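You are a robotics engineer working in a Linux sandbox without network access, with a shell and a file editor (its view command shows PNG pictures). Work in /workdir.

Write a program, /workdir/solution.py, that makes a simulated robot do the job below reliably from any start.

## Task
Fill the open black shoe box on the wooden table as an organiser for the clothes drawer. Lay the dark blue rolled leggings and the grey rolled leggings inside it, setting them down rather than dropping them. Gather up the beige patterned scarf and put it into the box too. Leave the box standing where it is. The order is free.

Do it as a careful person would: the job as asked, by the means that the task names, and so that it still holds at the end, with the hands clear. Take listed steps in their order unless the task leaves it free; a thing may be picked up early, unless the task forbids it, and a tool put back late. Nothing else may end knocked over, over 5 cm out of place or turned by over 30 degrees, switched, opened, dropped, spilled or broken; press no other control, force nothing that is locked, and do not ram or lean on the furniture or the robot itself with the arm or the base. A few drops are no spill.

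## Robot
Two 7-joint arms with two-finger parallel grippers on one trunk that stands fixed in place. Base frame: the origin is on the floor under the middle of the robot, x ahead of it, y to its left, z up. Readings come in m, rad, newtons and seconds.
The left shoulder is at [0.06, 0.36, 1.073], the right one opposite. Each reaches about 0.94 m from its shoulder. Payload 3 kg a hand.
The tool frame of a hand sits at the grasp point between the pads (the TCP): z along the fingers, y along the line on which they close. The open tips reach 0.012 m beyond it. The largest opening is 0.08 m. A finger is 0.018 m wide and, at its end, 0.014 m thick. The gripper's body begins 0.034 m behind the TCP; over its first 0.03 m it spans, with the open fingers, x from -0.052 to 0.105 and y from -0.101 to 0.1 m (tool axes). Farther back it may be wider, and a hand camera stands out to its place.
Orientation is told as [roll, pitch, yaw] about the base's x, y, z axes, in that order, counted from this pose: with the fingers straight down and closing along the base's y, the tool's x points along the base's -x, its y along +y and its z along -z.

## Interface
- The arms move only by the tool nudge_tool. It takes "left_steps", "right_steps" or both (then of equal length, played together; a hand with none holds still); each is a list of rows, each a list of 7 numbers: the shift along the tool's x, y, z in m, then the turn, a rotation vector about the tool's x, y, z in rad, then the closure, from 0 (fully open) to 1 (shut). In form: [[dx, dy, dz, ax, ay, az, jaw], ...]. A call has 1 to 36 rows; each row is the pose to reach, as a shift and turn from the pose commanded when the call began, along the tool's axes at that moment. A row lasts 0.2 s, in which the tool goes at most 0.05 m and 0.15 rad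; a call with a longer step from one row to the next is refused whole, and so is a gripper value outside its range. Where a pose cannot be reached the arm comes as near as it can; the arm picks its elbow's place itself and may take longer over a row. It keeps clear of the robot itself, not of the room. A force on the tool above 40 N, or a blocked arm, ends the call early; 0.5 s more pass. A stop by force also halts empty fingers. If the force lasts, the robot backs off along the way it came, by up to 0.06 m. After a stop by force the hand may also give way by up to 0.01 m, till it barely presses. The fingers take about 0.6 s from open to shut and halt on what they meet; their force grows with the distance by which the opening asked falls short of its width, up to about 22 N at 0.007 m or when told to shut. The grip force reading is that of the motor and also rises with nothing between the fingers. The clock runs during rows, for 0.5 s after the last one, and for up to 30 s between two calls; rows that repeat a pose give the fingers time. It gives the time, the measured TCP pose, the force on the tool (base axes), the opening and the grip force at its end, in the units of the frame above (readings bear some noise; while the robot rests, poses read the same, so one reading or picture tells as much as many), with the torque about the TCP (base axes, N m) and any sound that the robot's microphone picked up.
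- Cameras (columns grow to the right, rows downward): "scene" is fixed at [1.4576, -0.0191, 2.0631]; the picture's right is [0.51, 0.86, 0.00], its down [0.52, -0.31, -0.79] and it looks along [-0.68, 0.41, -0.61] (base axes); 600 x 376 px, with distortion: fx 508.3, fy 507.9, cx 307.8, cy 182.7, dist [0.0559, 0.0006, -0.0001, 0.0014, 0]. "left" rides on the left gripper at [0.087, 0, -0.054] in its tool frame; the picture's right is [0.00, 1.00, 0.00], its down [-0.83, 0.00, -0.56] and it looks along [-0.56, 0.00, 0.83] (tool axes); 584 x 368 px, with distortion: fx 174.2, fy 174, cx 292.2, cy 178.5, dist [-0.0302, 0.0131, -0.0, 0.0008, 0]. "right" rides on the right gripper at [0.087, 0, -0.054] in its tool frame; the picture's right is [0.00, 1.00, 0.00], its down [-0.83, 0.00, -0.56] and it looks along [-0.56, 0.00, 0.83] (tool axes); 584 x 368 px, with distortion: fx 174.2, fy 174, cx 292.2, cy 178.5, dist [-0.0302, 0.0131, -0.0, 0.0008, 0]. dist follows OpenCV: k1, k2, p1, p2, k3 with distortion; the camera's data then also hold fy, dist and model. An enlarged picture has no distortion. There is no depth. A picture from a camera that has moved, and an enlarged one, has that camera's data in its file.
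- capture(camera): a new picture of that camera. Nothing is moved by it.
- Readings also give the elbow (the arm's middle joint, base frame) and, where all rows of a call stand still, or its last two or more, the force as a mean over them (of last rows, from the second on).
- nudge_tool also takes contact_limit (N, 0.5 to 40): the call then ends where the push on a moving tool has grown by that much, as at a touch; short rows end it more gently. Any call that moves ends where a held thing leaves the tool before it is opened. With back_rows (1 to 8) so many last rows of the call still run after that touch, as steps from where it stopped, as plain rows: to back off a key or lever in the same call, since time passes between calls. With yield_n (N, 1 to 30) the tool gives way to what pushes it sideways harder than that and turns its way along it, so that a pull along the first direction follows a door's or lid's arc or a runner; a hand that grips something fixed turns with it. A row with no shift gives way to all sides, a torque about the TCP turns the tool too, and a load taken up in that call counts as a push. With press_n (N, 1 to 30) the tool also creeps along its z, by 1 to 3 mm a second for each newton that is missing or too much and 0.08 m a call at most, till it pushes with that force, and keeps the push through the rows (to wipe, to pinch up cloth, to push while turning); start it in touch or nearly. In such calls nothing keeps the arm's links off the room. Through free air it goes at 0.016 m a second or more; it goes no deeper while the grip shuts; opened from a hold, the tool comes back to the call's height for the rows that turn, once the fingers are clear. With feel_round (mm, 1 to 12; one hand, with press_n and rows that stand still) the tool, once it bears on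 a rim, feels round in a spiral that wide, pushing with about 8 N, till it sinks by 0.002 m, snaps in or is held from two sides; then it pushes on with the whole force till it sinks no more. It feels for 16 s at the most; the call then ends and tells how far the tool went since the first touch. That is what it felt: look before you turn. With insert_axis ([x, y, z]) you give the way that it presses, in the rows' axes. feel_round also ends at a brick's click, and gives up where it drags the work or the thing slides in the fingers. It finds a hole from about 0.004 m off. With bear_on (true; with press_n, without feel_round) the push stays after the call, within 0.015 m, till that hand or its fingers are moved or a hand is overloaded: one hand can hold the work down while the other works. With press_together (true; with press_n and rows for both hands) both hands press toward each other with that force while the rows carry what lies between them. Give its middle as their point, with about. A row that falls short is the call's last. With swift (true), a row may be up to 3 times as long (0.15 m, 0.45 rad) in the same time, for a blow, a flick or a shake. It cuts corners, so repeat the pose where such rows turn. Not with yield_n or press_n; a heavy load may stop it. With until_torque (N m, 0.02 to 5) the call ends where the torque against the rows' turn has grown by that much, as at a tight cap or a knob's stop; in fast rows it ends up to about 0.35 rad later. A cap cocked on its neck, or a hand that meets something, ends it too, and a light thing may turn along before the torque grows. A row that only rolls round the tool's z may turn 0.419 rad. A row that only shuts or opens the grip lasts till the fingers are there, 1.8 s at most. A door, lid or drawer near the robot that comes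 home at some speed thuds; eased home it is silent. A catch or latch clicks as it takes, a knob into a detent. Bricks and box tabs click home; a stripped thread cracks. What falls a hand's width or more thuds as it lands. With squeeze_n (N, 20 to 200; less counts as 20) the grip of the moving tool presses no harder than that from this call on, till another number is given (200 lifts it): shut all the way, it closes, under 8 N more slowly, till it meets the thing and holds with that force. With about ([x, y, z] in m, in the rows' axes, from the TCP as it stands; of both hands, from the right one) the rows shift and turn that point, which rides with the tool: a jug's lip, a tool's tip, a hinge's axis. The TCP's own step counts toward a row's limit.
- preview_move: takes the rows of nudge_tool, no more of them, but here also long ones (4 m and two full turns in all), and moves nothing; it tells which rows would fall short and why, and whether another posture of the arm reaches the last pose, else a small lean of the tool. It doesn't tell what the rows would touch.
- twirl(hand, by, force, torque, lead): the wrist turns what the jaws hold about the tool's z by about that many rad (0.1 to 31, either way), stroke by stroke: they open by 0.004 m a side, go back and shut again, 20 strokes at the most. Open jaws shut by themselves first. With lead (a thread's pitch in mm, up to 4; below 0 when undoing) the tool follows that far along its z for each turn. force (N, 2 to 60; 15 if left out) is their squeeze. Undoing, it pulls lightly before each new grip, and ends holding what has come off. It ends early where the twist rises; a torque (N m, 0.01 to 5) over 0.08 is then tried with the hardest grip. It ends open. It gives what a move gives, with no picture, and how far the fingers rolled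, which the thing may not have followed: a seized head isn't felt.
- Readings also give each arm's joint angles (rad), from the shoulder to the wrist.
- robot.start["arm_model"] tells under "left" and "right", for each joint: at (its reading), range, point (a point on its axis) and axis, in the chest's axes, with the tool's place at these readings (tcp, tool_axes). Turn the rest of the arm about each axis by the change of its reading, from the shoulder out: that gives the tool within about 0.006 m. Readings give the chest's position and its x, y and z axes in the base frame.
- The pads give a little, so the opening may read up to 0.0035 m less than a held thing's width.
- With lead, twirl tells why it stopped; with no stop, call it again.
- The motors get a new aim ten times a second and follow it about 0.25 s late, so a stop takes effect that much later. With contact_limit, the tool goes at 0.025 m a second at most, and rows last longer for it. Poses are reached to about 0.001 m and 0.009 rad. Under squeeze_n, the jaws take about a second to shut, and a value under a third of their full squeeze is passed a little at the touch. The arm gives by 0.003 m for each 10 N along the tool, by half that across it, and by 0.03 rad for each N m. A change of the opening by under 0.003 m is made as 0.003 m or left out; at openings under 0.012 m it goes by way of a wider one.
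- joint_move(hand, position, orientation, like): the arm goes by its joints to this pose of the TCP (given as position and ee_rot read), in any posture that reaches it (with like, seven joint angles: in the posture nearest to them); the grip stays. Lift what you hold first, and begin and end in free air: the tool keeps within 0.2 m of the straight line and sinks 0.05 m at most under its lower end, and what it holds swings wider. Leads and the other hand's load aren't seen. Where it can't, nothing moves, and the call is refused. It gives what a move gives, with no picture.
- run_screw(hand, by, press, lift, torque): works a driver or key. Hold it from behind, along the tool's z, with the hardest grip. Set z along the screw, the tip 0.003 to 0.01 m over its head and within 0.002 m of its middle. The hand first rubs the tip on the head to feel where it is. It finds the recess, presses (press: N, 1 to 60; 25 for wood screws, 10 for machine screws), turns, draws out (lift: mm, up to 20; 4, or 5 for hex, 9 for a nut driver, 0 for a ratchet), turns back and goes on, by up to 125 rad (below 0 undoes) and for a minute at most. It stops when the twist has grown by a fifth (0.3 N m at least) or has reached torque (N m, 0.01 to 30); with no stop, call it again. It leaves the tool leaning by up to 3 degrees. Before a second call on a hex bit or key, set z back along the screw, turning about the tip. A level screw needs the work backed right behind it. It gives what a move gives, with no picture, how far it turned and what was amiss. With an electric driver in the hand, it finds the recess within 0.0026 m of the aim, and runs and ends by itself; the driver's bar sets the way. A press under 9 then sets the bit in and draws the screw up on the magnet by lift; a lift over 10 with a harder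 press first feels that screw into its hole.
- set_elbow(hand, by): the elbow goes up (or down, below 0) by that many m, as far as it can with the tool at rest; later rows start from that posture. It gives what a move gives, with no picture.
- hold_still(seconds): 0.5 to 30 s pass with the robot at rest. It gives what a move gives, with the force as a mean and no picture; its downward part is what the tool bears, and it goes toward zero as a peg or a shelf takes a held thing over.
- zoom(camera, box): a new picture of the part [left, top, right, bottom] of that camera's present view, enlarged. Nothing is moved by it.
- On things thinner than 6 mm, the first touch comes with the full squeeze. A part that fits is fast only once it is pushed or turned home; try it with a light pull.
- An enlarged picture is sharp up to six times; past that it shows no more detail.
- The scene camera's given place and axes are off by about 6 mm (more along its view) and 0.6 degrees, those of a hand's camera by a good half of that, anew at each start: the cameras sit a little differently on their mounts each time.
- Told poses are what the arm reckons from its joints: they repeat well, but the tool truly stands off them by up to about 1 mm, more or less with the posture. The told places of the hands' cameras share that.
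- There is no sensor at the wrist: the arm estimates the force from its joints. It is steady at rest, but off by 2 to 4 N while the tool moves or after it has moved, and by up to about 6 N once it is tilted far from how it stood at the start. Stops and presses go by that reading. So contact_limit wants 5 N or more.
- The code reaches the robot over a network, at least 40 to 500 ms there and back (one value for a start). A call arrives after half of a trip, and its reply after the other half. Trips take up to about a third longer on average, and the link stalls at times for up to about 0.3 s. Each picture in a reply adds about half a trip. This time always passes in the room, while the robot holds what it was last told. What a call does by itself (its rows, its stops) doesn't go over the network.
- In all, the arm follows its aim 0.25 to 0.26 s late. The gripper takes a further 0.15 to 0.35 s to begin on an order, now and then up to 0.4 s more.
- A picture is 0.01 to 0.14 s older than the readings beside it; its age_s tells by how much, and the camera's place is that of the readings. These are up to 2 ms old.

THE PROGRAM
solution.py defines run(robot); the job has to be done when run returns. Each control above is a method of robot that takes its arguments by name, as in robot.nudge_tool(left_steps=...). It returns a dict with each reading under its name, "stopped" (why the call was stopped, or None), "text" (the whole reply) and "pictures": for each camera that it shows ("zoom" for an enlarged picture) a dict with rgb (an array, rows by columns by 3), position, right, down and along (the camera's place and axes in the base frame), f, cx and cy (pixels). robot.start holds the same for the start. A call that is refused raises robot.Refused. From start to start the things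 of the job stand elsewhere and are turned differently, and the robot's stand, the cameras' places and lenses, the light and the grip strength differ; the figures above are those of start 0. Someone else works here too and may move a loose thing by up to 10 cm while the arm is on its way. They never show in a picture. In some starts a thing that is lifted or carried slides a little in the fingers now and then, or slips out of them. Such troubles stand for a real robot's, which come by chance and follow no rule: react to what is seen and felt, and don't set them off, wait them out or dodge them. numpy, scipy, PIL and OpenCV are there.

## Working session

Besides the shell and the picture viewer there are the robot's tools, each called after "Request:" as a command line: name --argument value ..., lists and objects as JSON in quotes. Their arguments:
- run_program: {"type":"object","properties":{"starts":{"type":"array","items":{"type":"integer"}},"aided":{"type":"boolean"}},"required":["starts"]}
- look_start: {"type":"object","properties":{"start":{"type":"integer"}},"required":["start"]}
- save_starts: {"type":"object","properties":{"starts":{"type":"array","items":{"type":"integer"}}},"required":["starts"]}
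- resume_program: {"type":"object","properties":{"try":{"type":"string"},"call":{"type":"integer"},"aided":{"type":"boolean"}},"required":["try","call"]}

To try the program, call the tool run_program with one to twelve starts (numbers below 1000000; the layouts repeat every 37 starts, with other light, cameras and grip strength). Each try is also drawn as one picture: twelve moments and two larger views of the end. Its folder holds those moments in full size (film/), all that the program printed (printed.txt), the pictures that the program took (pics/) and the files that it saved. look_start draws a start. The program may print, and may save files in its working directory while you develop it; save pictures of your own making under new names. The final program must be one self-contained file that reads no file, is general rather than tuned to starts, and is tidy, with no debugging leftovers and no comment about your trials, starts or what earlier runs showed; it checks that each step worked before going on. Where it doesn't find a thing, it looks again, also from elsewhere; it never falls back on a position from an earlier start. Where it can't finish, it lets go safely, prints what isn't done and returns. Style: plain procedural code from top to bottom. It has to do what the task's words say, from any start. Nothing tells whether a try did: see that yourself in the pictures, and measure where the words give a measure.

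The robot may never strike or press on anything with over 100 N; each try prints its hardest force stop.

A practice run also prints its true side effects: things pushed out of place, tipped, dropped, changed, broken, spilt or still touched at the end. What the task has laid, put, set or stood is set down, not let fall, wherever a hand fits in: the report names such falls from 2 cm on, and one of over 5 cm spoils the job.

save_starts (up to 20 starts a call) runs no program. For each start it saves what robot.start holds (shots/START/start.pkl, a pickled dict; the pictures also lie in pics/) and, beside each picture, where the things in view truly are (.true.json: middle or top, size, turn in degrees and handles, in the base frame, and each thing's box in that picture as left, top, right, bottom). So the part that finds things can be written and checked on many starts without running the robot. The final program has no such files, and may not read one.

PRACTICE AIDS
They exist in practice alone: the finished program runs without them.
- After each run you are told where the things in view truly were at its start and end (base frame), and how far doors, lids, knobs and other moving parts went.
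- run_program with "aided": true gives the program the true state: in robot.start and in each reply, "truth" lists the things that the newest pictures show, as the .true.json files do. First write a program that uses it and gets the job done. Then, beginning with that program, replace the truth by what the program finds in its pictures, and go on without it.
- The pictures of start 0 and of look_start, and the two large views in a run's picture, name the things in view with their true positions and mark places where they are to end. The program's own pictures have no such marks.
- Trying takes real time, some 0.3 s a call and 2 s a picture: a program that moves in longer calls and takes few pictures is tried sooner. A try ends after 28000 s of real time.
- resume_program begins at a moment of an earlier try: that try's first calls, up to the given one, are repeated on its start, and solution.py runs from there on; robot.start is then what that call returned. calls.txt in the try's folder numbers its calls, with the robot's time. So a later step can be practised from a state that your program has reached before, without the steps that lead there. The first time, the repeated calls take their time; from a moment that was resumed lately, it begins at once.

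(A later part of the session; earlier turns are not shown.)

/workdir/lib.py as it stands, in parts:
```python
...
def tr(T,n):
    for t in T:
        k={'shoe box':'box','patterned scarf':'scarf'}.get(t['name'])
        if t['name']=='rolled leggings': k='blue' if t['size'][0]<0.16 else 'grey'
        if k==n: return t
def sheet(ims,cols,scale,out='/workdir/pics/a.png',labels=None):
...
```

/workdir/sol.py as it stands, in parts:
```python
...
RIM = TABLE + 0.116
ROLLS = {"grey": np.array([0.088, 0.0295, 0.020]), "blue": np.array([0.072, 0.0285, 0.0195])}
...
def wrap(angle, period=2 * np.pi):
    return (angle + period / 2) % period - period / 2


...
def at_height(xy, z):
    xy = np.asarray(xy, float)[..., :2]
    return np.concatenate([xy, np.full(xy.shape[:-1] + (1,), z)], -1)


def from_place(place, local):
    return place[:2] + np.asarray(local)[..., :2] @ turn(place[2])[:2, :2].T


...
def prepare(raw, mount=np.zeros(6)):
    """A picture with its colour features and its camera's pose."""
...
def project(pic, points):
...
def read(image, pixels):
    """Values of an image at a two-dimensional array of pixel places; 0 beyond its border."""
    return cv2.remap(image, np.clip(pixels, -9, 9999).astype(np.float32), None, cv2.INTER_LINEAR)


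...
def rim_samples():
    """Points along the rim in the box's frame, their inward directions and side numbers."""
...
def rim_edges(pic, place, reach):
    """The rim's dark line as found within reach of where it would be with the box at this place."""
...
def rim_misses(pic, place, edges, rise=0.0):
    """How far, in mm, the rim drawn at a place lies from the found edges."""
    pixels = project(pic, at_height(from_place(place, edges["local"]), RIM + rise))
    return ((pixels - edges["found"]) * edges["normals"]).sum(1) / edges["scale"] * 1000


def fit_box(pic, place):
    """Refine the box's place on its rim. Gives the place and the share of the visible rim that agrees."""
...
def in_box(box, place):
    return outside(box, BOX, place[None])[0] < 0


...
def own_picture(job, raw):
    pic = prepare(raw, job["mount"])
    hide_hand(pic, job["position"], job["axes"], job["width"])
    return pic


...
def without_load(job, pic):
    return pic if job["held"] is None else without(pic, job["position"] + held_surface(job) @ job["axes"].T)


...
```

```bash
cd /workdir && cat > dbg.py <<'E'
from lib import *; from sol import *
import sys,functools
@functools.lru_cache(3)
def recs(run): return {r['n']:r for r in pickle.load(open(f'/workdir/runs/{run}/rec.pkl','rb'))}
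def picof(r,mount=None):
    j=dict(r['job'])
    if mount is not None: j['mount']=mount
    return own_picture(j,r['raw']) if r['cam']=='left' else prepare(r['raw'])
def plc(t): return np.array([*t['centre'][:2],np.radians(t['yaw'])])
def truth(run,n,name):
    R=recs(run)
    for k in sorted(R,reverse=True):
        if k<=n and R[k]['truth'] and tr(R[k]['truth'],name): return tr(R[k]['truth'],name)
def err(pl,t): return np.round([*(pl[:2]-t['centre'][:2])*1000,np.degrees(wrap(pl[2]-np.radians(t['yaw']),np.pi))],1)
def gam(im,g=0.6): return np.uint8(255*(im/255.)**g)
def draw(r,box=None,edges=True,mount=None,s=1):
    pic=picof(r,mount); j=r['job']; im=gam(r['raw']['rgb']).copy(); box=j.get('box') if box is None else box
    if j.get('held') is not None: pic=without_load(j,pic)
    im[pic['open']<0.5]//=2
    if box is not None and edges:
        e=rim_edges(pic,box,0.005); m=np.abs(rim_misses(pic,box,e))
        for p in project(pic,at_height(from_place(box,rim_samples()[0]),RIM)): cv2.circle(im,tuple(int(round(x)) for x in p),0,(0,0,255),-1)
        for p,x in zip(e['found'],m): cv2.circle(im,tuple(int(round(x)) for x in p),1,(0,255,0) if x<1.5 else (255,0,0),-1)
    return im
if __name__=='__main__':
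    ims=[];lab=[]
    for a in sys.argv[3:]:
        run,ns=a.split(':'); run=run if '_' in run else sorted(glob.glob(f'/workdir/runs/*_start{run}'))[-1].split('/')[-1]
        for n in ns.split(','): ims.append(draw(recs(run)[int(n)])); lab.append(f'{run} {n}')
    sheet(ims,int(sys.argv[1]),float(sys.argv[2]),labels=lab)
E
for s in 7 25 28 10 19 23; do echo "== $s"; grep -E ">>|survey|box_stands -> F|TRUE (blue|grey|box).*0\.8[0-9]*, 0\.[89]|stopped|plan_drag|-> False|None *$" runs/006_start$s/log.txt | cut -c1-170 | head -42; done
```

```text
== 7
#1 t0       TRUE blue [0.303, 0.952, 0.82] -155.0 0 [0.8, 0.839]
#1 t0       TRUE box [0.505, 0.815, 0.858] -168.0 0 [0.8, 0.916]
#1 t0       TRUE grey [-0.003, 1.014, 0.82] 168.0 0 [0.8, 0.84]
#4 t5.2    survey -> ({pic} {pic}) [0.506 0.817 0.214] 
#7 t11.6    survey -> ({pic} {pic}) [0.510 0.822 0.213] 
#10 t16.5    survey -> ({pic} {pic}) [0.507 0.817 0.214] 
#13 t21.7    survey -> ({pic} {pic}) [0.504 0.816 0.215] 
#16 t24.5    survey -> ({pic} {pic}) [0.506 0.815 0.214] 
#18 t24.5 >> pick_roll grey
#26 t46.9 >> set_down_roll
#27 t51.9       TRUE grey [0.464, 0.806, 0.958] 102.0 1 [0.938, 0.979]
#30 t60.7     nudge_tool {'contact_limit': 7} [0.4666, 0.8056, 0.8246] [0.005, 0.35, -1.351] w 0.0451 g 38.1 F [2.6, 1.3, 1.9] q7 -1.819 stopped in row 6 (left hand): the
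#30 t60.7       TRUE grey [0.466, 0.807, 0.824] 102.0 1 [0.804, 0.844]
#36 t69.6    survey -> ({pic} {pic}) [0.506 0.815 0.215] 
#52 t88.2 >> pick_roll blue
#54 t94.8 >> drag_roll blue
#54 t94.8    plan_drag blue -> ([0.323 0.908 0.828] -1.130 -0.524 0.050 0.058)  
#59 t111.2       TRUE blue [0.284, 0.992, 0.82] -155.0 1 [0.8, 0.84]
#70 t135.1 >> set_down_roll
#71 t140.6       TRUE blue [0.546, 0.831, 0.956] 102.0 2 [0.933, 0.979]
#73 t142.8       TRUE blue [0.547, 0.825, 0.956] 101.0 0 [0.936, 0.976]
#74 t149.4     nudge_tool {'contact_limit': 7} [0.5453, 0.8239, 0.8248] [-0.003, 0.355, -1.354] w 0.0442 g 37.6 F [0.7, 1.5, 3.7] q7 -1.817 stopped in row 6 (left hand): 
#74 t149.4       TRUE blue [0.545, 0.825, 0.824] 101.0 0 [0.804, 0.844]
#80 t158.4    survey -> ({pic} {pic}) [0.506 0.814 0.215] 
#99 t183.3    survey -> ({pic} {pic}) [0.506 0.815 0.215] 
#99 t183.3 >> pick_scarf
#103 t197.2     nudge_tool {'contact_limit': 7} [0.5977, 0.5595, 0.8169] [0.002, 0.002, -0.936] w 0.08 g 0.1 F [0.6, 0.5, 4.5] q7 -1.398 stopped in row 5 (left hand): the
#105 t204.3 >> put_in_scarf
#110 t219.2    put_in_scarf -> None  
#113 t222.1    survey -> ({pic} {pic}) [0.506 0.815 0.214] 
#113 t222.1    scarf_on_table -> None  
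== 25
#1 t0       TRUE blue [0.309, 1.036, 0.82] 31.0 0 [0.8, 0.839]
#1 t0       TRUE box [0.389, 0.884, 0.858] -135.0 0 [0.8, 0.916]
#1 t0       TRUE grey [0.112, 0.989, 0.82] 38.0 0 [0.8, 0.84]
#4 t4.3    survey -> ({pic} {pic}) [0.389 0.882 0.787] 
#7 t9.4    survey -> ({pic} {pic}) [0.392 0.884 0.787] 
#10 t10.9    survey -> ({pic} {pic}) [0.389 0.884 0.787] 
#12 t10.9 >> pick_roll grey
#20 t28.2 >> set_down_roll
#21 t32.7       TRUE grey [0.359, 0.856, 0.958] -45.0 1 [0.937, 0.979]
#24 t40.4     nudge_tool {'contact_limit': 7} [0.3603, 0.854, 0.8242] [0.0, 0.342, -0.775] w 0.0449 g 34.0 F [-0.1, 0.6, 2.0] q7 -1.478 stopped in row 6 (left hand): the 
#24 t40.4       TRUE grey [0.36, 0.855, 0.824] -45.0 1 [0.804, 0.844]
#30 t47.6    survey -> ({pic} {pic}) [0.389 0.884 0.787] 
#31 t47.6 >> pick_roll blue
#33 t51.1 >> drag_roll blue
#33 t51.1    plan_drag blue -> ([0.331 1.004 0.828] -1.024 -0.524 0.050 0.078)  
#38 t66.3       TRUE blue [0.281, 1.08, 0.82] 32.0 0 [0.8, 0.84]
#49 t86.1       TRUE blue [0.281, 1.079, 0.82] 30.0 0 [0.8, 0.84]
#51 t88.4 >> set_down_roll
#61 t120.9     nudge_tool {'contact_limit': 7} [0.4086, 0.9229, 0.8271] [0.005, 0.218, 2.354] w 0.0435 g 35.9 F [-1.2, 0.0, -0.5] q7 0.92 stopped in row 6 (left hand): th
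#61 t120.9       TRUE blue [0.416, 0.916, 0.826] 134.0 2 [0.804, 0.849]
#63 t122.4       TRUE blue [0.416, 0.916, 0.824] 134.0 0 [0.804, 0.843]
#67 t127.2    survey -> ({pic} {pic}) [0.390 0.885 0.787] 
#82 t145.8    survey -> ({pic} {pic}) [0.390 0.884 0.786] 
#82 t145.8 >> pick_scarf
#86 t157.8     nudge_tool {'contact_limit': 7} [0.5957, 0.701, 0.8163] [-0.005, 0.002, -0.92] w 0.0795 g 0.4 F [-0.5, 0.2, 2.1] q7 -1.442 stopped in row 5 (left hand): th
#88 t164.5 >> put_in_scarf
#93 t179.5    put_in_scarf -> None  
#96 t182.1    survey -> ({pic} {pic}) [0.390 0.885 0.787] 
#96 t182.1    scarf_on_table -> None  
== 28
#1 t0       TRUE blue [0.309, 0.899, 0.82] 58.0 0 [0.8, 0.839]
#1 t0       TRUE box [0.445, 0.806, 0.858] -136.0 0 [0.8, 0.916]
#1 t0       TRUE grey [0.086, 1.026, 0.82] -124.0 0 [0.8, 0.84]
#4 t5.2    survey -> ({pic} {pic}) [0.446 0.809 0.764] 
#7 t11.5    survey -> ({pic} {pic}) [0.443 0.806 0.762] 
#10 t13.9    survey -> ({pic} {pic}) [0.446 0.807 0.762] 
#12 t13.9 >> pick_roll grey
#22 t36.3 >> set_down_roll
#24 t41.6    plan_set_down grey -> None  
#24 t41.6 >> put_back
#26 t54.3     nudge_tool {'contact_limit': 7} [0.0865, 1.0261, 0.8214] [-0.002, 0.354, 0.981] w 0.0448 g 38.0 F [1.5, -1.9, -3.0] q7 -0.41 stopped in row 6 (left hand): t
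#26 t54.3       TRUE grey [0.087, 1.027, 0.821] -124.0 2 [0.8, 0.842]
#27 t56.0       TRUE grey [0.087, 1.026, 0.82] -124.0 0 [0.8, 0.84]
#28 t58.0    put_back -> None  
#28 t58.0    set_down_roll -> False  
#31 t61.6    survey -> ({pic} {pic}) [0.446 0.807 0.762] 
#33 t61.6 >> pick_roll grey
#43 t84.0 >> set_down_roll
#60 t108.8 >> put_back
#62 t121.2     nudge_tool {'contact_limit': 7} [0.0877, 1.0265, 0.8256] [0.0, 0.351, 0.983] w 0.045 g 33.3 F [1.6, -1.1, -3.2] q7 -0.422 stopped in row 6 (left hand): the
#63 t122.8       TRUE grey [0.09, 1.025, 0.82] -123.0 0 [0.8, 0.84]
#64 t124.8    put_back -> None  
#64 t124.8    set_down_roll -> False  
#67 t128.4    survey -> ({pic} {pic}) [0.446 0.806 0.762] 
#69 t128.4 >> pick_roll grey
#79 t151.5 >> set_down_roll
#91 t170.8    plan_set_down grey -> None  
#91 t170.8 >> put_back
#93 t183.3     nudge_tool {'contact_limit': 7} [0.0893, 1.0256, 0.8261] [0.003, 0.345, 1.002] w 0.045 g 32.6 F [1.8, -2.8, -2.1] q7 -0.419 stopped in row 6 (left hand): t
#94 t184.9       TRUE grey [0.091, 1.024, 0.82] -122.0 0 [0.8, 0.84]
#95 t187.0    put_back -> None  
#95 t187.0    set_down_roll -> False  
#98 t190.6    survey -> ({pic} {pic}) [0.446 0.807 0.763] 
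#100 t190.6 >> pick_roll grey
#110 t213.2 >> set_down_roll
#112 t218.8    plan_set_down grey -> None  
#112 t218.8 >> put_back
#114 t231.6       TRUE grey [0.091, 1.024, 0.82] -123.0 1 [0.8, 0.84]
#116 t235.5    put_back -> None  
#116 t235.5    set_down_roll -> False  
#119 t239.1    survey -> ({pic} {pic}) [0.446 0.807 0.762] 
#121 t239.1 >> pick_roll grey
== 10
#1 t0       TRUE blue [0.293, 0.82, 0.82] 49.0 0 [0.8, 0.839]
#1 t0       TRUE box [0.575, 0.852, 0.858] -57.0 0 [0.8, 0.916]
#1 t0       TRUE grey [0.048, 0.925, 0.82] -9.0 0 [0.8, 0.84]
#4 t5.3    survey -> ({pic} {pic}) [0.576 0.847 2.142] 
#8 t10.5    survey -> ({pic} {pic}) [0.582 0.852 2.144] 
#11 t13.5    survey -> ({pic} {pic}) [0.577 0.852 2.140] 
#13 t13.5 >> pick_roll grey
#21 t30.6 >> set_down_roll
#22 t37.1       TRUE grey [0.602, 0.819, 0.955] -147.0 0 [0.934, 0.976]
#25 t43.0       TRUE grey [0.596, 0.819, 0.957] -57.0 0 [0.936, 0.977]
#26 t47.5       TRUE grey [0.592, 0.816, 0.958] 33.0 0 [0.937, 0.978]
#28 t52.4       TRUE grey [0.597, 0.82, 0.958] -57.0 0 [0.938, 0.978]
#29 t56.9       TRUE grey [0.603, 0.819, 0.959] -147.0 0 [0.939, 0.979]
#31 t61.7       TRUE grey [0.596, 0.819, 0.958] -57.0 1 [0.937, 0.979]
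#32 t66.2       TRUE grey [0.592, 0.815, 0.958] 33.0 0 [0.938, 0.979]
#34 t71.0       TRUE grey [0.597, 0.819, 0.957] -57.0 1 [0.935, 0.979]
#35 t75.6       TRUE grey [0.605, 0.821, 0.954] -148.0 2 [0.931, 0.978]
#38 t81.5       TRUE grey [0.597, 0.82, 0.956] -57.0 1 [0.934, 0.978]
#39 t86.1       TRUE grey [0.592, 0.816, 0.958] 32.0 0 [0.938, 0.979]
#41 t90.9       TRUE grey [0.597, 0.82, 0.956] -57.0 1 [0.934, 0.978]
#42 t95.4       TRUE grey [0.605, 0.821, 0.955] -147.0 3 [0.93, 0.979]
#43 t95.4 >> put_back
#45 t108.1       TRUE grey [0.049, 0.925, 0.82] -8.0 0 [0.8, 0.84]
#47 t111.4    put_back -> None  
#47 t111.4    set_down_roll -> False  
#50 t115.1    survey -> ({pic} {pic}) [0.577 0.852 2.140] 
#52 t115.1 >> pick_roll grey
#60 t131.8 >> set_down_roll
#61 t138.4       TRUE grey [0.601, 0.818, 0.956] -148.0 0 [0.936, 0.976]
#63 t140.1       TRUE grey [0.598, 0.817, 0.957] -148.0 0 [0.937, 0.978]
#64 t146.5     nudge_tool {'contact_limit': 7} [0.5955, 0.8152, 0.8245] [-0.002, 0.352, -2.572] w 0.0465 g 26.6 F [2.3, -0.3, -0.2] q7 -2.967 stopped in row 6 (left hand)
#64 t146.5       TRUE grey [0.598, 0.817, 0.824] -148.0 0 [0.804, 0.844]
#71 t156.8    survey -> ({pic} {pic}) [0.577 0.852 2.140] 
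#88 t168.9 >> pick_roll blue
#96 t185.8       TRUE blue [0.293, 0.819, 0.965] 48.0 0 [0.945, 0.985]
#96 t185.8 >> set_down_roll
#97 t188.8       TRUE blue [0.591, 0.812, 0.956] 32.0 1 [0.935, 0.976]
#99 t190.3       TRUE blue [0.597, 0.818, 0.955] 32.0 0 [0.935, 0.975]
#100 t194.9     nudge_tool {'contact_limit': 7} [0.6008, 0.819, 0.8643] [-0.003, 0.351, 0.577] w 0.045 g 27.3 F [-1.7, -0.8, -0.7] q7 -0.08 stopped in row 4 (left hand): 
#100 t194.9       TRUE blue [0.597, 0.817, 0.864] 32.0 0 [0.843, 0.884]
#102 t196.7       TRUE blue [0.597, 0.817, 0.955] 32.0 1 [0.934, 0.976]
#104 t198.3       TRUE blue [0.593, 0.815, 0.957] 32.0 1 [0.937, 0.977]
== 19
#1 t0       TRUE blue [0.117, 0.907, 0.82] -114.0 0 [0.8, 0.839]
#1 t0       TRUE box [0.365, 1.029, 0.858] -18.0 0 [0.8, 0.916]
#1 t0       TRUE grey [0.017, 1.123, 0.82] 39.0 0 [0.8, 0.84]
#4 t4.6    survey -> ({pic} {pic}) [0.364 1.030 2.830] 
#7 t10.1    survey -> ({pic} {pic}) [0.364 1.026 2.831] 
#10 t11.6    survey -> ({pic} {pic}) [0.366 1.028 2.831] 
#12 t11.6 >> pick_roll grey
#13 t16.4       TRUE iron heat dial [0.039, 1.538, 0.887]   None
#21 t27.9    plan_set_down grey -> None  
#23 t31.5    pick_roll grey -> False  
#26 t34.9    survey -> ({pic} {pic}) [0.366 1.028 2.832] 
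#28 t34.9 >> pick_roll grey
#38 t53.5 >> set_down_roll
#42 t66.8     nudge_tool {'contact_limit': 7} [0.4028, 1.0081, 0.8768] [-0.004, 0.227, -1.883] w 0.0483 g 20.6 F [0.2, 1.3, -0.7] q7 -2.63 stopped in row 4 (left hand): t
#42 t66.8       TRUE box [0.368, 1.034, 0.858] -17.0 0 [0.8, 0.916]
#42 t66.8       TRUE grey [0.41, 1.032, 0.891] -107.0 31 [0.827, 0.956]
#43 t66.8    measure_held -> False [0.008 0.001 -0.003 -0.002 -0.015] [0.406 1.015 0.882 -1.885 0.212]
#45 t68.7    measure_held -> False [0.008 0.001 -0.003 -0.002 -0.015] [0.406 1.015 0.976 -1.887 0.187]
    survey(job, 1.25)
  File "solution.py", line 697, in survey
== 23
#1 t0       TRUE blue [0.095, 0.806, 0.82] 53.0 0 [0.8, 0.839]
#1 t0       TRUE box [0.318, 0.743, 0.858] -135.0 0 [0.8, 0.916]
#1 t0       TRUE grey [0.177, 1.095, 0.82] 84.0 0 [0.8, 0.84]
#4 t4.2    survey -> ({pic} {pic}) [0.322 0.743 0.788] 
#7 t9.6    survey -> ({pic} {pic}) [0.318 0.746 0.789] 
#10 t11.3    survey -> ({pic} {pic}) [0.319 0.742 0.788] 
#12 t11.3 >> pick_roll grey
#13 t18.2       TRUE iron heat dial [0.039, 1.467, 0.887]   None
#20 t30.7 >> set_down_roll
#24 t42.7     nudge_tool {'contact_limit': 7} [0.2907, 0.713, 0.8249] [-0.007, 0.353, -0.778] w 0.0464 g 22.1 F [-0.7, 0.3, -1.9] q7 -0.819 stopped in row 6 (left hand): 
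#24 t42.7       TRUE grey [0.289, 0.714, 0.824] 135.0 0 [0.804, 0.844]
#30 t50.4    survey -> ({pic} {pic}) [0.319 0.742 0.788] 
#31 t50.4 >> pick_roll blue
#39 t67.2       TRUE blue [0.095, 0.806, 0.965] 53.0 0 [0.945, 0.985]
#39 t67.2 >> set_down_roll
#59 t131.0 >> put_back
#60 t136.1       TRUE blue [0.095, 0.806, 0.955] 52.0 0 [0.935, 0.975]
#61 t142.2       TRUE blue [0.096, 0.805, 0.82] 52.0 0 [0.8, 0.84]
#63 t145.5    put_back -> None  
#63 t145.5    set_down_roll -> False  
#66 t148.5    survey -> ({pic} {pic}) [0.319 0.742 0.788] 
#72 t153.9 >> pick_roll blue
#80 t170.7       TRUE blue [0.096, 0.805, 0.965] 52.0 0 [0.945, 0.985]
#80 t170.7 >> set_down_roll
#100 t234.6 >> put_back
#101 t239.7       TRUE blue [0.095, 0.804, 0.957] 52.0 0 [0.937, 0.977]
#102 t245.9       TRUE blue [0.095, 0.804, 0.82] 52.0 0 [0.8, 0.84]
#104 t249.4    put_back -> None  
#104 t249.4    set_down_roll -> False  
#107 t252.4    survey -> ({pic} {pic}) [0.319 0.742 0.789] 
#113 t257.9 >> pick_roll blue
#121 t275.0       TRUE blue [0.096, 0.803, 0.965] 51.0 0 [0.945, 0.985]
#121 t275.0 >> set_down_roll
#141 t339.2 >> put_back
#142 t344.4       TRUE blue [0.095, 0.805, 0.955] 50.0 0 [0.935, 0.975]
#143 t350.4       TRUE blue [0.096, 0.804, 0.82] 51.0 0 [0.8, 0.84]
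#145 t353.7    put_back -> None  
#145 t353.7    set_down_roll -> False  
#148 t356.8    survey -> ({pic} {pic}) [0.319 0.742 0.788] 
#154 t362.2 >> pick_roll blue
#162 t379.1       TRUE blue [0.097, 0.803, 0.965] 50.0 0 [0.945, 0.985]
#162 t379.1 >> set_down_roll
```

```bash
cd /workdir && sed -n '/#12 /,/#45 /p' runs/006_start19/log.txt | grep -v roll_candidates | cut -c1-200 | head -90; echo; sed -n '/#16 /,/#24 /p' runs/006_start28/log.txt | cut -c1-200| head -40
```

```text
#12 t11.6    fit_roll blue -> ([0.117 0.907 0.820 1.161 0.011] 1.000)  
#12 t11.6    take_stock -> None {grey:[0.027 1.114 0.678] blue:[0.117 0.907 1.161]} 
#12 t11.6 >> pick_roll grey
#13 t16.4     nudge_tool  [0.0406, 1.1247, 0.9656] [-0.002, 0.171, 0.677] w 0.0799 g 0.0 F [-1.3, -0.3, 1.7] q7 -0.878 
#13 t16.4       TRUE iron heat dial [0.039, 1.538, 0.887]   None
#13 t16.4       TRUE iron [0.028, 1.527, 0.884] 45.0 0 [0.808, 0.959]
#13 t16.4       TRUE silicone iron rest [0.028, 1.527, 0.804] -135.0 0 [0.8, 0.808]
#14 t16.4    fit_roll grey -> ([0.017 1.123 0.820 0.678 0.006] 1.000)  
#14 t16.4    fit_roll grey -> ([0.017 1.123 0.820 0.678 0.006] 1.000)  
#14 t16.4    box_stands -> True  
#15 t18.1     nudge_tool  [0.0391, 1.1406, 0.9663] [0.0, 0.005, 0.677] w 0.0799 g 0.1 F [-2.0, -2.3, 0.9] q7 -0.92 
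#16 t18.1    fit_roll grey -> ([0.017 1.124 0.821 0.679 0.005] 1.000)  
#16 t18.1    fit_roll grey -> ([0.017 1.124 0.821 0.679 0.005] 1.000)  
#16 t18.1    box_stands -> True  
#16 t18.1    approach_roll grey -> True  
#17 t19.5     nudge_tool  [0.0388, 1.1406, 0.966] [0.003, -0.002, 0.677] w 0.0799 g 0.1 F [-1.9, -1.9, 0.3] q7 -0.922 
#18 t20.7     nudge_tool  [0.039, 1.1415, 0.9364] [0.003, -0.002, 0.677] w 0.0799 g 0.0 F [0.3, -1.0, -0.9] q7 -0.922 
#19 t26.0     nudge_tool {'contact_limit': 7} [0.0393, 1.1411, 0.8194] [-0.007, -0.002, 0.684] w 0.0799 g 0.1 F [-0.4, 1.2, -0.9] q7 -0.922 
#20 t27.9     nudge_tool  [0.0393, 1.1409, 0.8194] [-0.009, -0.002, 0.682] w 0.0475 g 21.2 F [0.1, 1.1, -1.2] q7 -0.923 
#21 t27.9    fit_roll grey -> ([0.018 1.123 0.819 0.682 -0.002] 0.000)  
#21 t27.9    fit_roll grey -> ([0.035 1.137 0.819 0.682 -0.002] 0.000)  
#21 t27.9    fit_roll grey -> ([0.000 1.109 0.819 0.682 -0.002] 0.000)  
#21 t27.9    fit_roll grey -> ([0.018 1.123 0.819 0.682 0.348] 0.000)  
#21 t27.9    fit_roll grey -> ([0.018 1.123 0.819 0.682 -0.352] 0.000)  
#21 t27.9    fit_roll grey -> ([0.052 1.152 0.819 0.682 -0.002] 0.000)  
#21 t27.9    fit_roll grey -> ([-0.018 1.096 0.824 0.679 -0.000] 1.000)  
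#21 t27.9    measure_held -> True [0.073 0.001 -0.005 -0.003 0.002] [-0.018 1.096 0.824 0.679 -0.000]
#21 t27.9    plan_set_down grey -> None  
#22 t29.7     nudge_tool  [0.0393, 1.141, 0.8195] [-0.009, -0.002, 0.682] w 0.0797 g 0.1 F [0.1, 1.2, -1.0] q7 -0.923 
#23 t31.5     nudge_tool  [0.0398, 1.1406, 0.966] [0.002, -0.002, 0.682] w 0.0797 g 0.1 F [-3.2, 1.3, -0.9] q7 -0.922 
#23 t31.5    pick_roll grey -> False  
#24 t34.9     nudge_tool  [0.2855, 0.8491, 1.2786] [0.005, 0.349, 1.141] w 0.0797 g 0.2 F [-1.9, 1.6, -0.5] q7 0.005 
#26 t34.9    fit_box -> ([0.366 1.028 2.832] 0.954)  
#26 t34.9    survey -> ({pic} {pic}) [0.366 1.028 2.832] 
#27 t34.9    fit_roll grey -> ([0.027 1.114 0.837 0.679 -0.000] 1.000)  
#28 t34.9    fit_roll blue -> ([0.117 0.906 0.819 1.161 0.011] 1.000)  
#28 t34.9    take_stock -> None {grey:[0.027 1.114 0.679] blue:[0.117 0.906 1.161]} 
#28 t34.9 >> pick_roll grey
#29 t39.8     nudge_tool  [0.0382, 1.1232, 0.9651] [-0.002, 0.173, 0.683] w 0.0797 g 0.0 F [-1.2, -1.2, 1.2] q7 -0.869 
#30 t39.8    fit_roll grey -> ([0.017 1.123 0.821 0.680 0.004] 1.000)  
#30 t39.8    fit_roll grey -> ([0.017 1.123 0.821 0.679 0.005] 1.000)  
#30 t39.8    box_stands -> True  
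#31 t41.5     nudge_tool  [0.0391, 1.14, 0.9667] [0.0, 0.002, 0.682] w 0.0797 g 0.1 F [-1.1, 0.1, 1.4] q7 -0.909 
#32 t41.5    fit_roll grey -> ([0.017 1.123 0.821 0.680 0.006] 1.000)  
#32 t41.5    fit_roll grey -> ([0.017 1.123 0.821 0.679 0.006] 1.000)  
#32 t41.5    box_stands -> True  
#32 t41.5    approach_roll grey -> True  
#33 t42.9     nudge_tool  [0.0381, 1.1399, 0.965] [0.0, 0.002, 0.672] w 0.0797 g 0.0 F [-1.0, -0.1, 1.5] q7 -0.92 
#34 t44.1     nudge_tool  [0.0393, 1.1404, 0.9357] [0.0, 0.001, 0.681] w 0.0797 g 0.1 F [0.2, -0.4, -0.3] q7 -0.911 
#35 t49.3     nudge_tool {'contact_limit': 7} [0.0388, 1.1405, 0.8206] [0.0, 0.001, 0.681] w 0.0797 g 0.0 F [-2.1, -1.5, -0.1] q7 -0.913 
#36 t51.2     nudge_tool  [0.0388, 1.1406, 0.8208] [0.002, -0.003, 0.68] w 0.0483 g 20.6 F [-2.0, -2.2, 0.2] q7 -0.916 
#37 t51.2    fit_roll grey -> ([0.017 1.123 0.821 0.680 -0.003] 0.000)  
#37 t51.2    fit_roll grey -> ([0.026 1.131 0.823 0.677 -0.007] 1.000)  
#37 t51.2    measure_held -> True [0.016 0.000 -0.003 -0.003 -0.004] [0.026 1.131 0.823 0.677 -0.007]
#37 t51.2    plan_set_down grey -> ([0.401 1.001 0.828] -1.877 0.131)  
#38 t53.5     nudge_tool  [0.0386, 1.1405, 0.9667] [0.003, -0.005, 0.68] w 0.0483 g 20.9 F [-1.8, 0.7, -2.5] q7 -0.906 
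#38 t53.5       TRUE grey [0.016, 1.122, 0.966] 39.0 1 [0.945, 0.986]
#38 t53.5    pick_roll grey -> True  
#38 t53.5 >> set_down_roll
#38 t53.5    plan_set_down grey -> ([0.401 1.001 0.828] -1.877 0.131)  
#39 t60.4     nudge_tool  [0.4009, 1.0013, 0.9649] [0.002, 0.131, -1.871] w 0.0483 g 19.8 F [-0.2, -0.1, -0.9] q7 -2.723 
#39 t60.4       TRUE grey [0.409, 1.029, 0.968] -107.0 8 [0.936, 1.0]
#40 t60.4    fit_roll grey -> ([0.406 1.016 0.970 -1.874 0.127] 0.000)  
#40 t60.4    fit_roll grey -> ([0.404 1.008 0.969 -1.873 0.116] 0.815)  
#40 t60.4    fit_roll grey -> ([0.412 1.037 0.972 -1.874 0.127] 0.000)  
#40 t60.4    fit_roll grey -> ([0.406 1.016 0.970 -1.874 0.477] 0.000)  
#40 t60.4    fit_roll grey -> ([0.406 1.016 0.970 -1.874 -0.223] 0.000)  
#40 t60.4    fit_roll grey -> ([0.393 0.973 0.964 -1.874 0.127] 0.000)  
#40 t60.4    fit_roll grey -> ([0.419 1.059 0.975 -1.874 0.127] 0.000)  
#40 t60.4    measure_held -> True [0.008 0.001 -0.003 -0.002 -0.015] [0.404 1.008 0.969 -1.873 0.116]
#40 t60.4    fit_box -> ([0.366 1.028 2.829] 0.942)  
#40 t60.4    check_over_box -> None [0.366 1.028 2.829] 
#40 t60.4    plan_set_down grey -> ([0.403 1.008 0.833] -1.881 0.218)  
#41 t61.9     nudge_tool  [0.4019, 1.0079, 0.9711] [0.002, 0.218, -1.887] w 0.0483 g 20.0 F [-0.8, -0.1, 1.3] q7 -2.712 
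#41 t61.9       TRUE grey [0.411, 1.036, 0.976] -108.0 13 [0.937, 1.015]
#42 t66.8     nudge_tool {'contact_limit': 7} [0.4028, 1.0081, 0.8768] [-0.004, 0.227, -1.883] w 0.0483 g 20.6 F [0.2, 1.3, -0.7] q7 -2.63 stopped in row 4 (left hand): the force on the tool changed b
#42 t66.8       TRUE box [0.368, 1.034, 0.858] -17.0 0 [0.8, 0.916]
#42 t66.8       TRUE grey [0.41, 1.032, 0.891] -107.0 31 [0.827, 0.956]
#42 t66.8       TRUE iron cord [0.466, 1.429, 0.81]   0.94
#43 t66.8    fit_roll grey -> ([0.406 1.015 0.882 -1.885 0.212] 0.000)  
#43 t66.8    fit_roll grey -> ([0.399 0.994 0.877 -1.885 0.212] 0.000)  
#43 t66.8    fit_roll grey -> ([0.412 1.035 0.887 -1.885 0.212] 0.000)  
#43 t66.8    fit_roll grey -> ([0.406 1.015 0.882 -1.885 0.562] 0.000)  
#43 t66.8    fit_roll grey -> ([0.406 1.015 0.882 -1.885 -0.138] 0.000)  
#43 t66.8    fit_roll grey -> ([0.392 0.973 0.873 -1.885 0.212] 0.000)  
#43 t66.8    fit_roll grey -> ([0.419 1.057 0.891 -1.885 0.212] 0.000)  
#43 t66.8    measure_held -> False [0.008 0.001 -0.003 -0.002 -0.015] [0.406 1.015 0.882 -1.885 0.212]
#44 t68.7     nudge_tool  [0.4031, 1.0083, 0.9706] [0.002, 0.202, -1.885] w 0.0483 g 20.4 F [-1.8, 0.2, -0.6] q7 -2.71 
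#44 t68.7       TRUE grey [0.41, 1.033, 0.985] -107.0 30 [0.922, 1.047]
#45 t68.7    fit_roll grey -> ([0.406 1.015 0.976 -1.887 0.187] 0.000)  

#16 t22.6    roll_candidates grey -> ((0.992 [0.086 1.026 1.047]) (0.562 [0.084 1.020 0.524]) (0.433 [0.086 1.026 1.571]))  
#16 t22.6    fit_roll grey -> ([0.086 1.026 0.821 0.977 0.010] 1.000)  
#16 t22.6    fit_roll grey -> ([0.086 1.026 0.821 0.978 0.009] 1.000)  
#16 t22.6    box_stands -> True  
#16 t22.6    approach_roll grey -> True  
#17 t24.6     nudge_tool  [0.0865, 1.026, 0.9665] [0.01, 0.351, 0.979] w 0.08 g 0.1 F [2.5, -1.3, -3.1] q7 -0.452 
#18 t25.9     nudge_tool  [0.0858, 1.0266, 0.9358] [-0.007, 0.349, 0.974] w 0.08 g 0.1 F [2.4, -1.1, -2.2] q7 -0.445 
#19 t31.4     nudge_tool {'contact_limit': 7} [0.0851, 1.026, 0.8197] [0.005, 0.353, 0.979] w 0.08 g 0.1 F [2.1, -2.5, -3.0] q7 -0.412 
#19 t31.4       TRUE silicone iron rest [0.169, 1.457, 0.804] -135.0 0 [0.8, 0.808]
#20 t33.5     nudge_tool  [0.0851, 1.0259, 0.8196] [0.005, 0.353, 0.979] w 0.045 g 37.8 F [2.8, -3.5, -1.2] q7 -0.412 
#21 t33.5    fit_roll grey -> ([0.086 1.026 0.823 0.971 -0.022] 1.000)  
#21 t33.5    measure_held -> True [0.001 -0.001 -0.004 -0.008 -0.375] [0.086 1.026 0.823 0.971 -0.022]
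#21 t33.5    plan_set_down grey -> ([0.415 0.778 0.821] -0.803 0.349)  
#22 t36.3     nudge_tool  [0.0848, 1.0256, 0.9663] [-0.002, 0.351, 0.975] w 0.0448 g 37.4 F [2.2, -2.4, -5.9] q7 -0.454 
#22 t36.3       TRUE grey [0.085, 1.026, 0.966] -124.0 0 [0.946, 0.987]
#22 t36.3    pick_roll grey -> True  
#22 t36.3 >> set_down_roll
#22 t36.3    plan_set_down grey -> ([0.415 0.778 0.821] -0.800 0.349)  
#23 t41.6     nudge_tool  [0.4171, 0.78, 0.9581] [0.005, 0.346, -0.792] w 0.0448 g 38.2 F [1.0, -0.5, -2.5] q7 -1.201 
#23 t41.6       TRUE grey [0.417, 0.78, 0.958] 134.0 1 [0.938, 0.979]
#24 t41.6    fit_roll grey -> ([0.414 0.781 0.960 -0.796 -0.001] 0.737)  
```

```bash
cd /workdir && python dbg.py 3 1 1:10,36 7:36 25:30 10:71 28:23 19:39,43,45; grep -A3 "^#36 .*survey" runs/006_start7/log.txt | cut -c1-200;  grep -A3 "^#30 .*survey" runs/006_start25/log.txt | cut -c1-200; grep -A3 "^#71 .*survey" runs/006_start10/log.txt | cut -c1-200
```

```text
#36 t69.6    survey -> ({pic} {pic}) [0.506 0.815 0.215] 
#36 t69.6    roll_candidates grey -> ()  
#36 t69.6    roll_candidates blue -> ()  
#36 t69.6    roll_candidates grey -> ((0.479 [0.686 0.138 2.269]) (0.352 [0.730 1.243 2.094]) (0.340 [0.721 0.088 1.920]))  
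#30 t47.6    survey -> ({pic} {pic}) [0.389 0.884 0.787] 
#30 t47.6    roll_candidates grey -> ((0.354 [0.356 0.860 2.443]))  
#30 t47.6    fit_roll grey -> ([0.359 0.856 0.824 2.364 0.023] 1.000)  
#30 t47.6    roll_candidates blue -> ((0.705 [0.309 1.023 0.524]) (0.578 [0.315 1.025 1.047]) (0.515 [0.304 1.019 0.000]))  
#71 t156.8    survey -> ({pic} {pic}) [0.577 0.852 2.140] 
#71 t156.8    roll_candidates grey -> ()  
#71 t156.8    roll_candidates blue -> ()  
#71 t156.8    roll_candidates grey -> ((0.609 [0.715 0.112 2.094]) (0.477 [0.733 0.075 1.920]) (0.427 [0.746 0.062 1.396]))  Traceback (most recent call last):
  File "/workdir/dbg.py", line 29, in <module>
    for n in ns.split(','): ims.append(draw(recs(run)[int(n)])); lab.append(f'{run} {n}')
                                            ~~~~~~~~~^^^^^^^^
KeyError: 23
```

```bash
cd /workdir && python dbg.py 3 1 1:10,36 7:36 25:30 10:71 28:24 19:37,43,45; grep "^#24 " runs/006_start28/log.txt | cut -c1-200; grep -h "TRUE iron \[" runs/006_*/log.txt | cut -c1-100
```

```text
#24 t41.6    fit_roll grey -> ([0.414 0.781 0.960 -0.796 -0.001] 0.737)  
#24 t41.6    fit_roll grey -> ([0.432 0.763 0.962 -0.800 -0.029] 0.000)  
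#24 t41.6    fit_roll grey -> ([0.402 0.793 0.959 -0.801 0.047] 0.867)  
#24 t41.6    fit_roll grey -> ([0.397 0.799 0.960 -0.806 0.032] 0.848)  
#24 t41.6    fit_roll grey -> ([0.414 0.781 0.961 -0.798 -0.014] 0.763)  
#24 t41.6    fit_roll grey -> ([0.448 0.747 0.963 -0.800 -0.029] 0.000)  
#24 t41.6    fit_roll grey -> ([0.385 0.811 0.960 -0.812 0.055] 0.923)  
#24 t41.6    measure_held -> True [0.043 -0.001 0.013 -0.020 -0.291] [0.385 0.811 0.960 -0.812 0.055]
#24 t41.6    fit_box -> ([0.446 0.806 0.763] 0.964)  
#24 t41.6    check_over_box -> None [0.446 0.806 0.763] 
#24 t41.6    plan_set_down grey -> None  
#24 t41.6 >> put_back
#13 t18.4       TRUE iron [0.17, 1.457, 0.884] 45.0 0 [0.808, 0.959]
#13 t16.4       TRUE iron [0.028, 1.527, 0.884] 45.0 0 [0.808, 0.959]
#13 t18.2       TRUE iron [0.028, 1.457, 0.884] 45.0 0 [0.808, 0.959]
#40 t79.0       TRUE iron [0.17, 1.457, 0.884] 45.0 0 [0.808, 0.959]
#13 t18.0       TRUE iron [-0.042, 1.457, 0.884] 45.0 0 [0.808, 0.959]
```

View /workdir/pics/a.png

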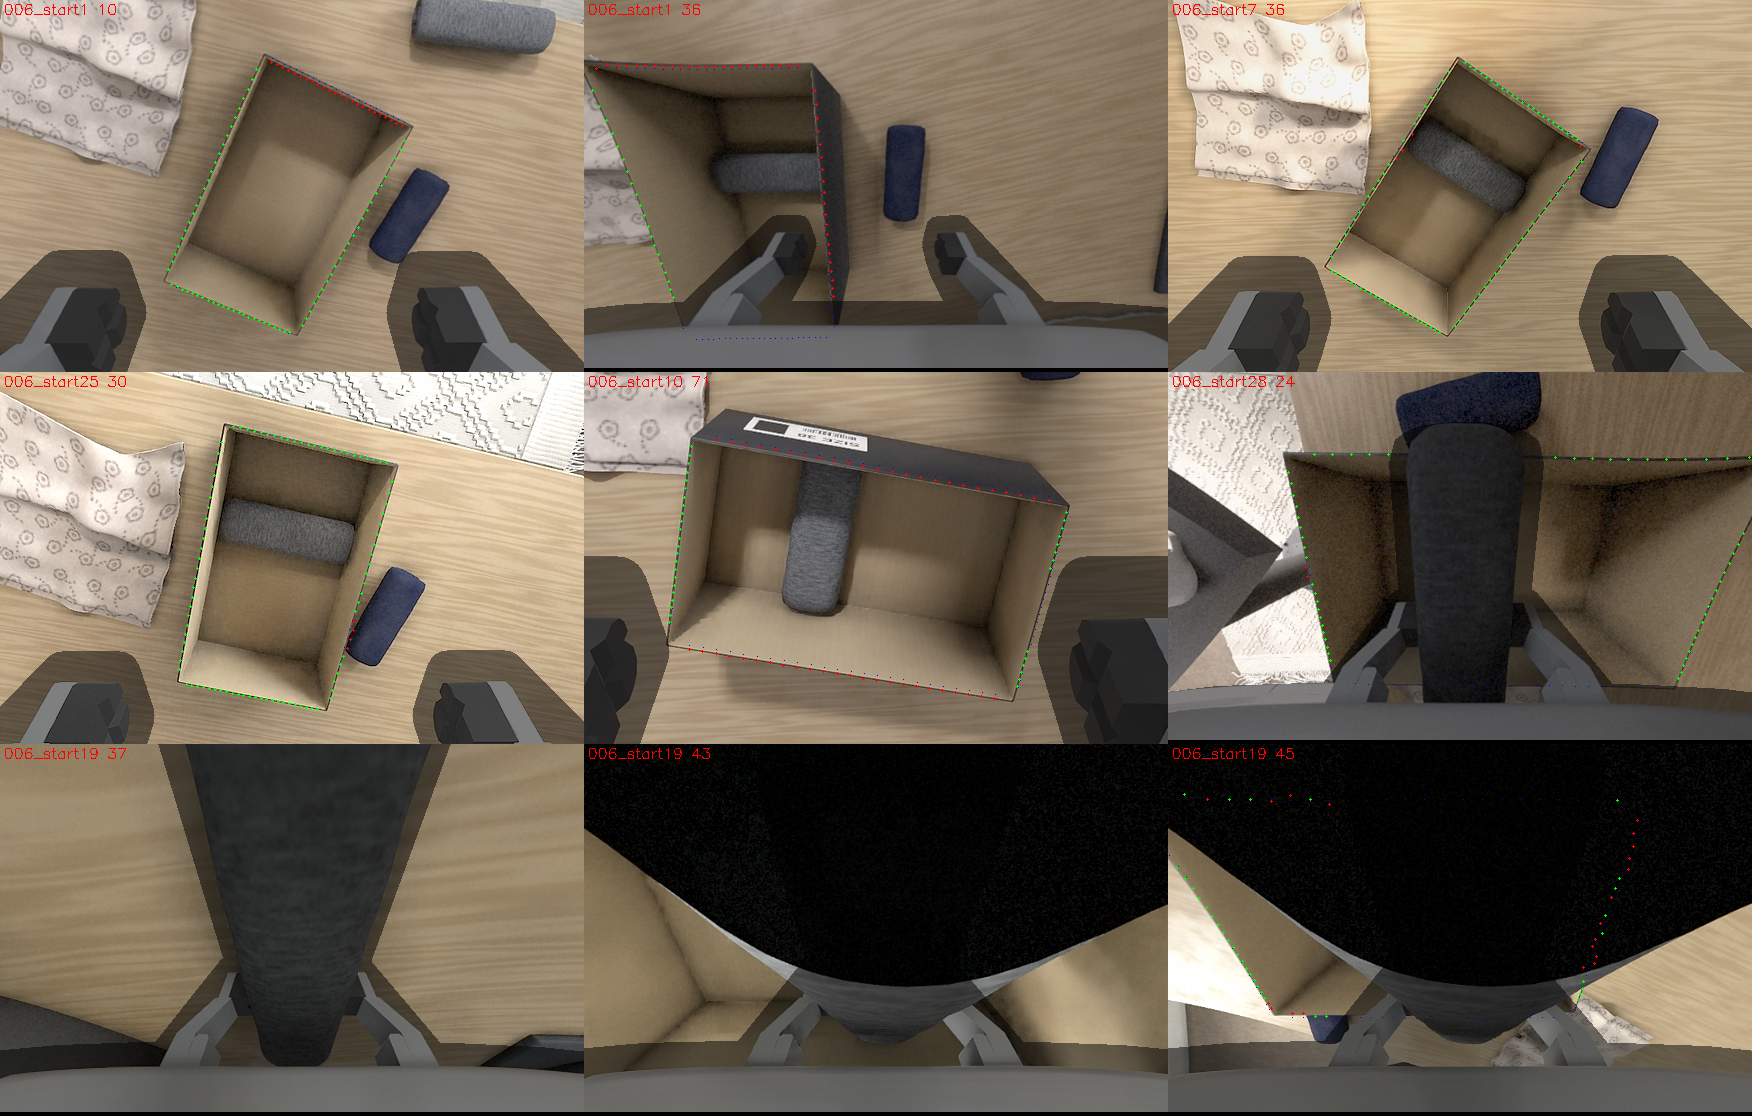

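```bash
cd /workdir && cat > t10.py <<'E'
from dbg import *
import os
runs_=[f.split('/')[-1] for f in sorted(glob.glob('runs/006_*'))]
for run in runs_:
    R=recs(run); seen=set(); o=run[4:]
    for n,r in R.items():
        if r['kind']!='zoom' or r['job']['held'] is not None or not r['truth']: continue
        b=tr(r['truth'],'box')
        if not b: continue
        for name in ROLLS:
            t=tr(r['truth'],name)
            if t and name not in seen and in_box(plc(b),plc(t)) and np.linalg.norm(r['raw']['position'][:2]-b['centre'][:2])<0.3:
                pic=picof(r); pts=from_place(plc(t),np.dstack(np.meshgrid(np.linspace(-.05,.05,20),np.linspace(-.018,.018,8)))); c=read(pic['colour'],project(pic,at_height(pts,0.84))).reshape(-1,3)
                pts=from_place(plc(b),np.dstack(np.meshgrid(np.linspace(-.15,.15,20),np.linspace(-.09,.09,12)))); k=read(pic['colour'],project(pic,at_height(pts,0.916))).reshape(-1,3)
                seen.add(name); o+=f' | {name} {np.round(np.median(c,0),2)} box {np.round(np.median(k,0),2)}'
    print(o)
s=pickle.load(open('shots/0/start.pkl','rb')); print([j['range'] for j in s['arm_model']['left']['joints']] if 'joints' in s['arm_model']['left'] else s['arm_model']['left'])
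R=recs('006_start1'); ims=[]
for n in (4,7):
    r=R[n]; pic=picof(r); pl,q=fit_box(pic,plc(truth('006_start1',n,'box'))+[0.003,-0.005,0] if n==4 else np.array([.394,.905,.582])); ims.append(draw(r,pl))
sheet(ims,2,1.5)
E
python t10.py
```

```text
start1 | grey [-0.77 -0.59 -0.07] box [-0.78  0.08  0.02]
start10 | grey [-0.34 -0.58 -0.07] box [-0.54  0.06  0.01]
start12 | grey [-0.76 -0.62 -0.08] box [-0.86  0.1   0.02] | blue [-1.69 -1.1  -0.25] box [-1.14  0.08  0.01]
start16 | grey [-0.76 -0.54 -0.07] box [-0.74  0.08  0.01] | blue [-1.81 -1.01 -0.25] box [-0.98  0.04  0.01]
start19
start2 | grey [-1.14 -0.51 -0.07] box [-0.9   0.11  0.02] | blue [-1.95 -1.08 -0.25] box [-1.2   0.07  0.01]
start22 | grey [-0.64 -0.62 -0.07] box [-0.77  0.1   0.01] | blue [-1.64 -1.1  -0.24] box [-1.13  0.1   0.01]
start23 | grey [-1.24 -0.54 -0.07] box [-1.    0.08  0.01] | blue [-2.21 -1.05 -0.23] box [-1.34  0.05  0.01]
start25 | grey [-0.98 -0.48 -0.07] box [-0.9   0.12  0.01] | blue [-2.   -1.04 -0.23] box [-1.18  0.1   0.01]
start28 | blue [-1.59 -1.05 -0.23] box [-0.77  0.12  0.02]
start4 | grey [-1.26 -0.51 -0.07] box [-1.1   0.11  0.02] | blue [-2.38 -0.98 -0.23] box [-1.39  0.08  0.01]
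start7 | grey [-1.1  -0.53 -0.07] box [-0.94  0.1   0.01] | blue [-1.92 -1.07 -0.25] box [-1.21  0.08  0.01]
{'at': [-1.41843, -0.44017, -0.1131, 2.31937, -0.05061, 1.26083, -1.50535], 'range': [[-2.86234, 2.86234], [-1.72788, 1.72788], [-2.86234, 2.86234], [0.10472, 3.03687], [-2.86234, 2.86234], [-0.57596, 3.12414], [-3.64774, 2.07694]], 'point': [[0.06, 0.36, 0.0], [0.06, 0.36, 0.0], [0.0396, 0.2269, 0.2859], [0.0416, 0.3016, 0.3208], [0.063, 0.6919, 0.2819], [0.063, 0.6919, 0.2819], [0.0687, 0.7796, 0.1749]], 'axis': [[0.0, 0.0, -1.0], [-0.9884, 0.1518, 0.0], [0.0647, 0.4212, -0.9047], [-0.9976, 0.0499, -0.0481], [-0.0622, -0.9501, 0.3056], [-0.9979, 0.0654, 0.0001], [0.0001, 0.0006, 1.0]], 'slides': [False, False, False, False, False, False, False], 'tcp': [0.0687, 0.7795, 0.0749], 'tool_axes': [[-1.0, -0.0001, 0.0001], [-0.0001, 1.0, -0.0006], [-0.0001, -0.0006, -1.0]]}
```

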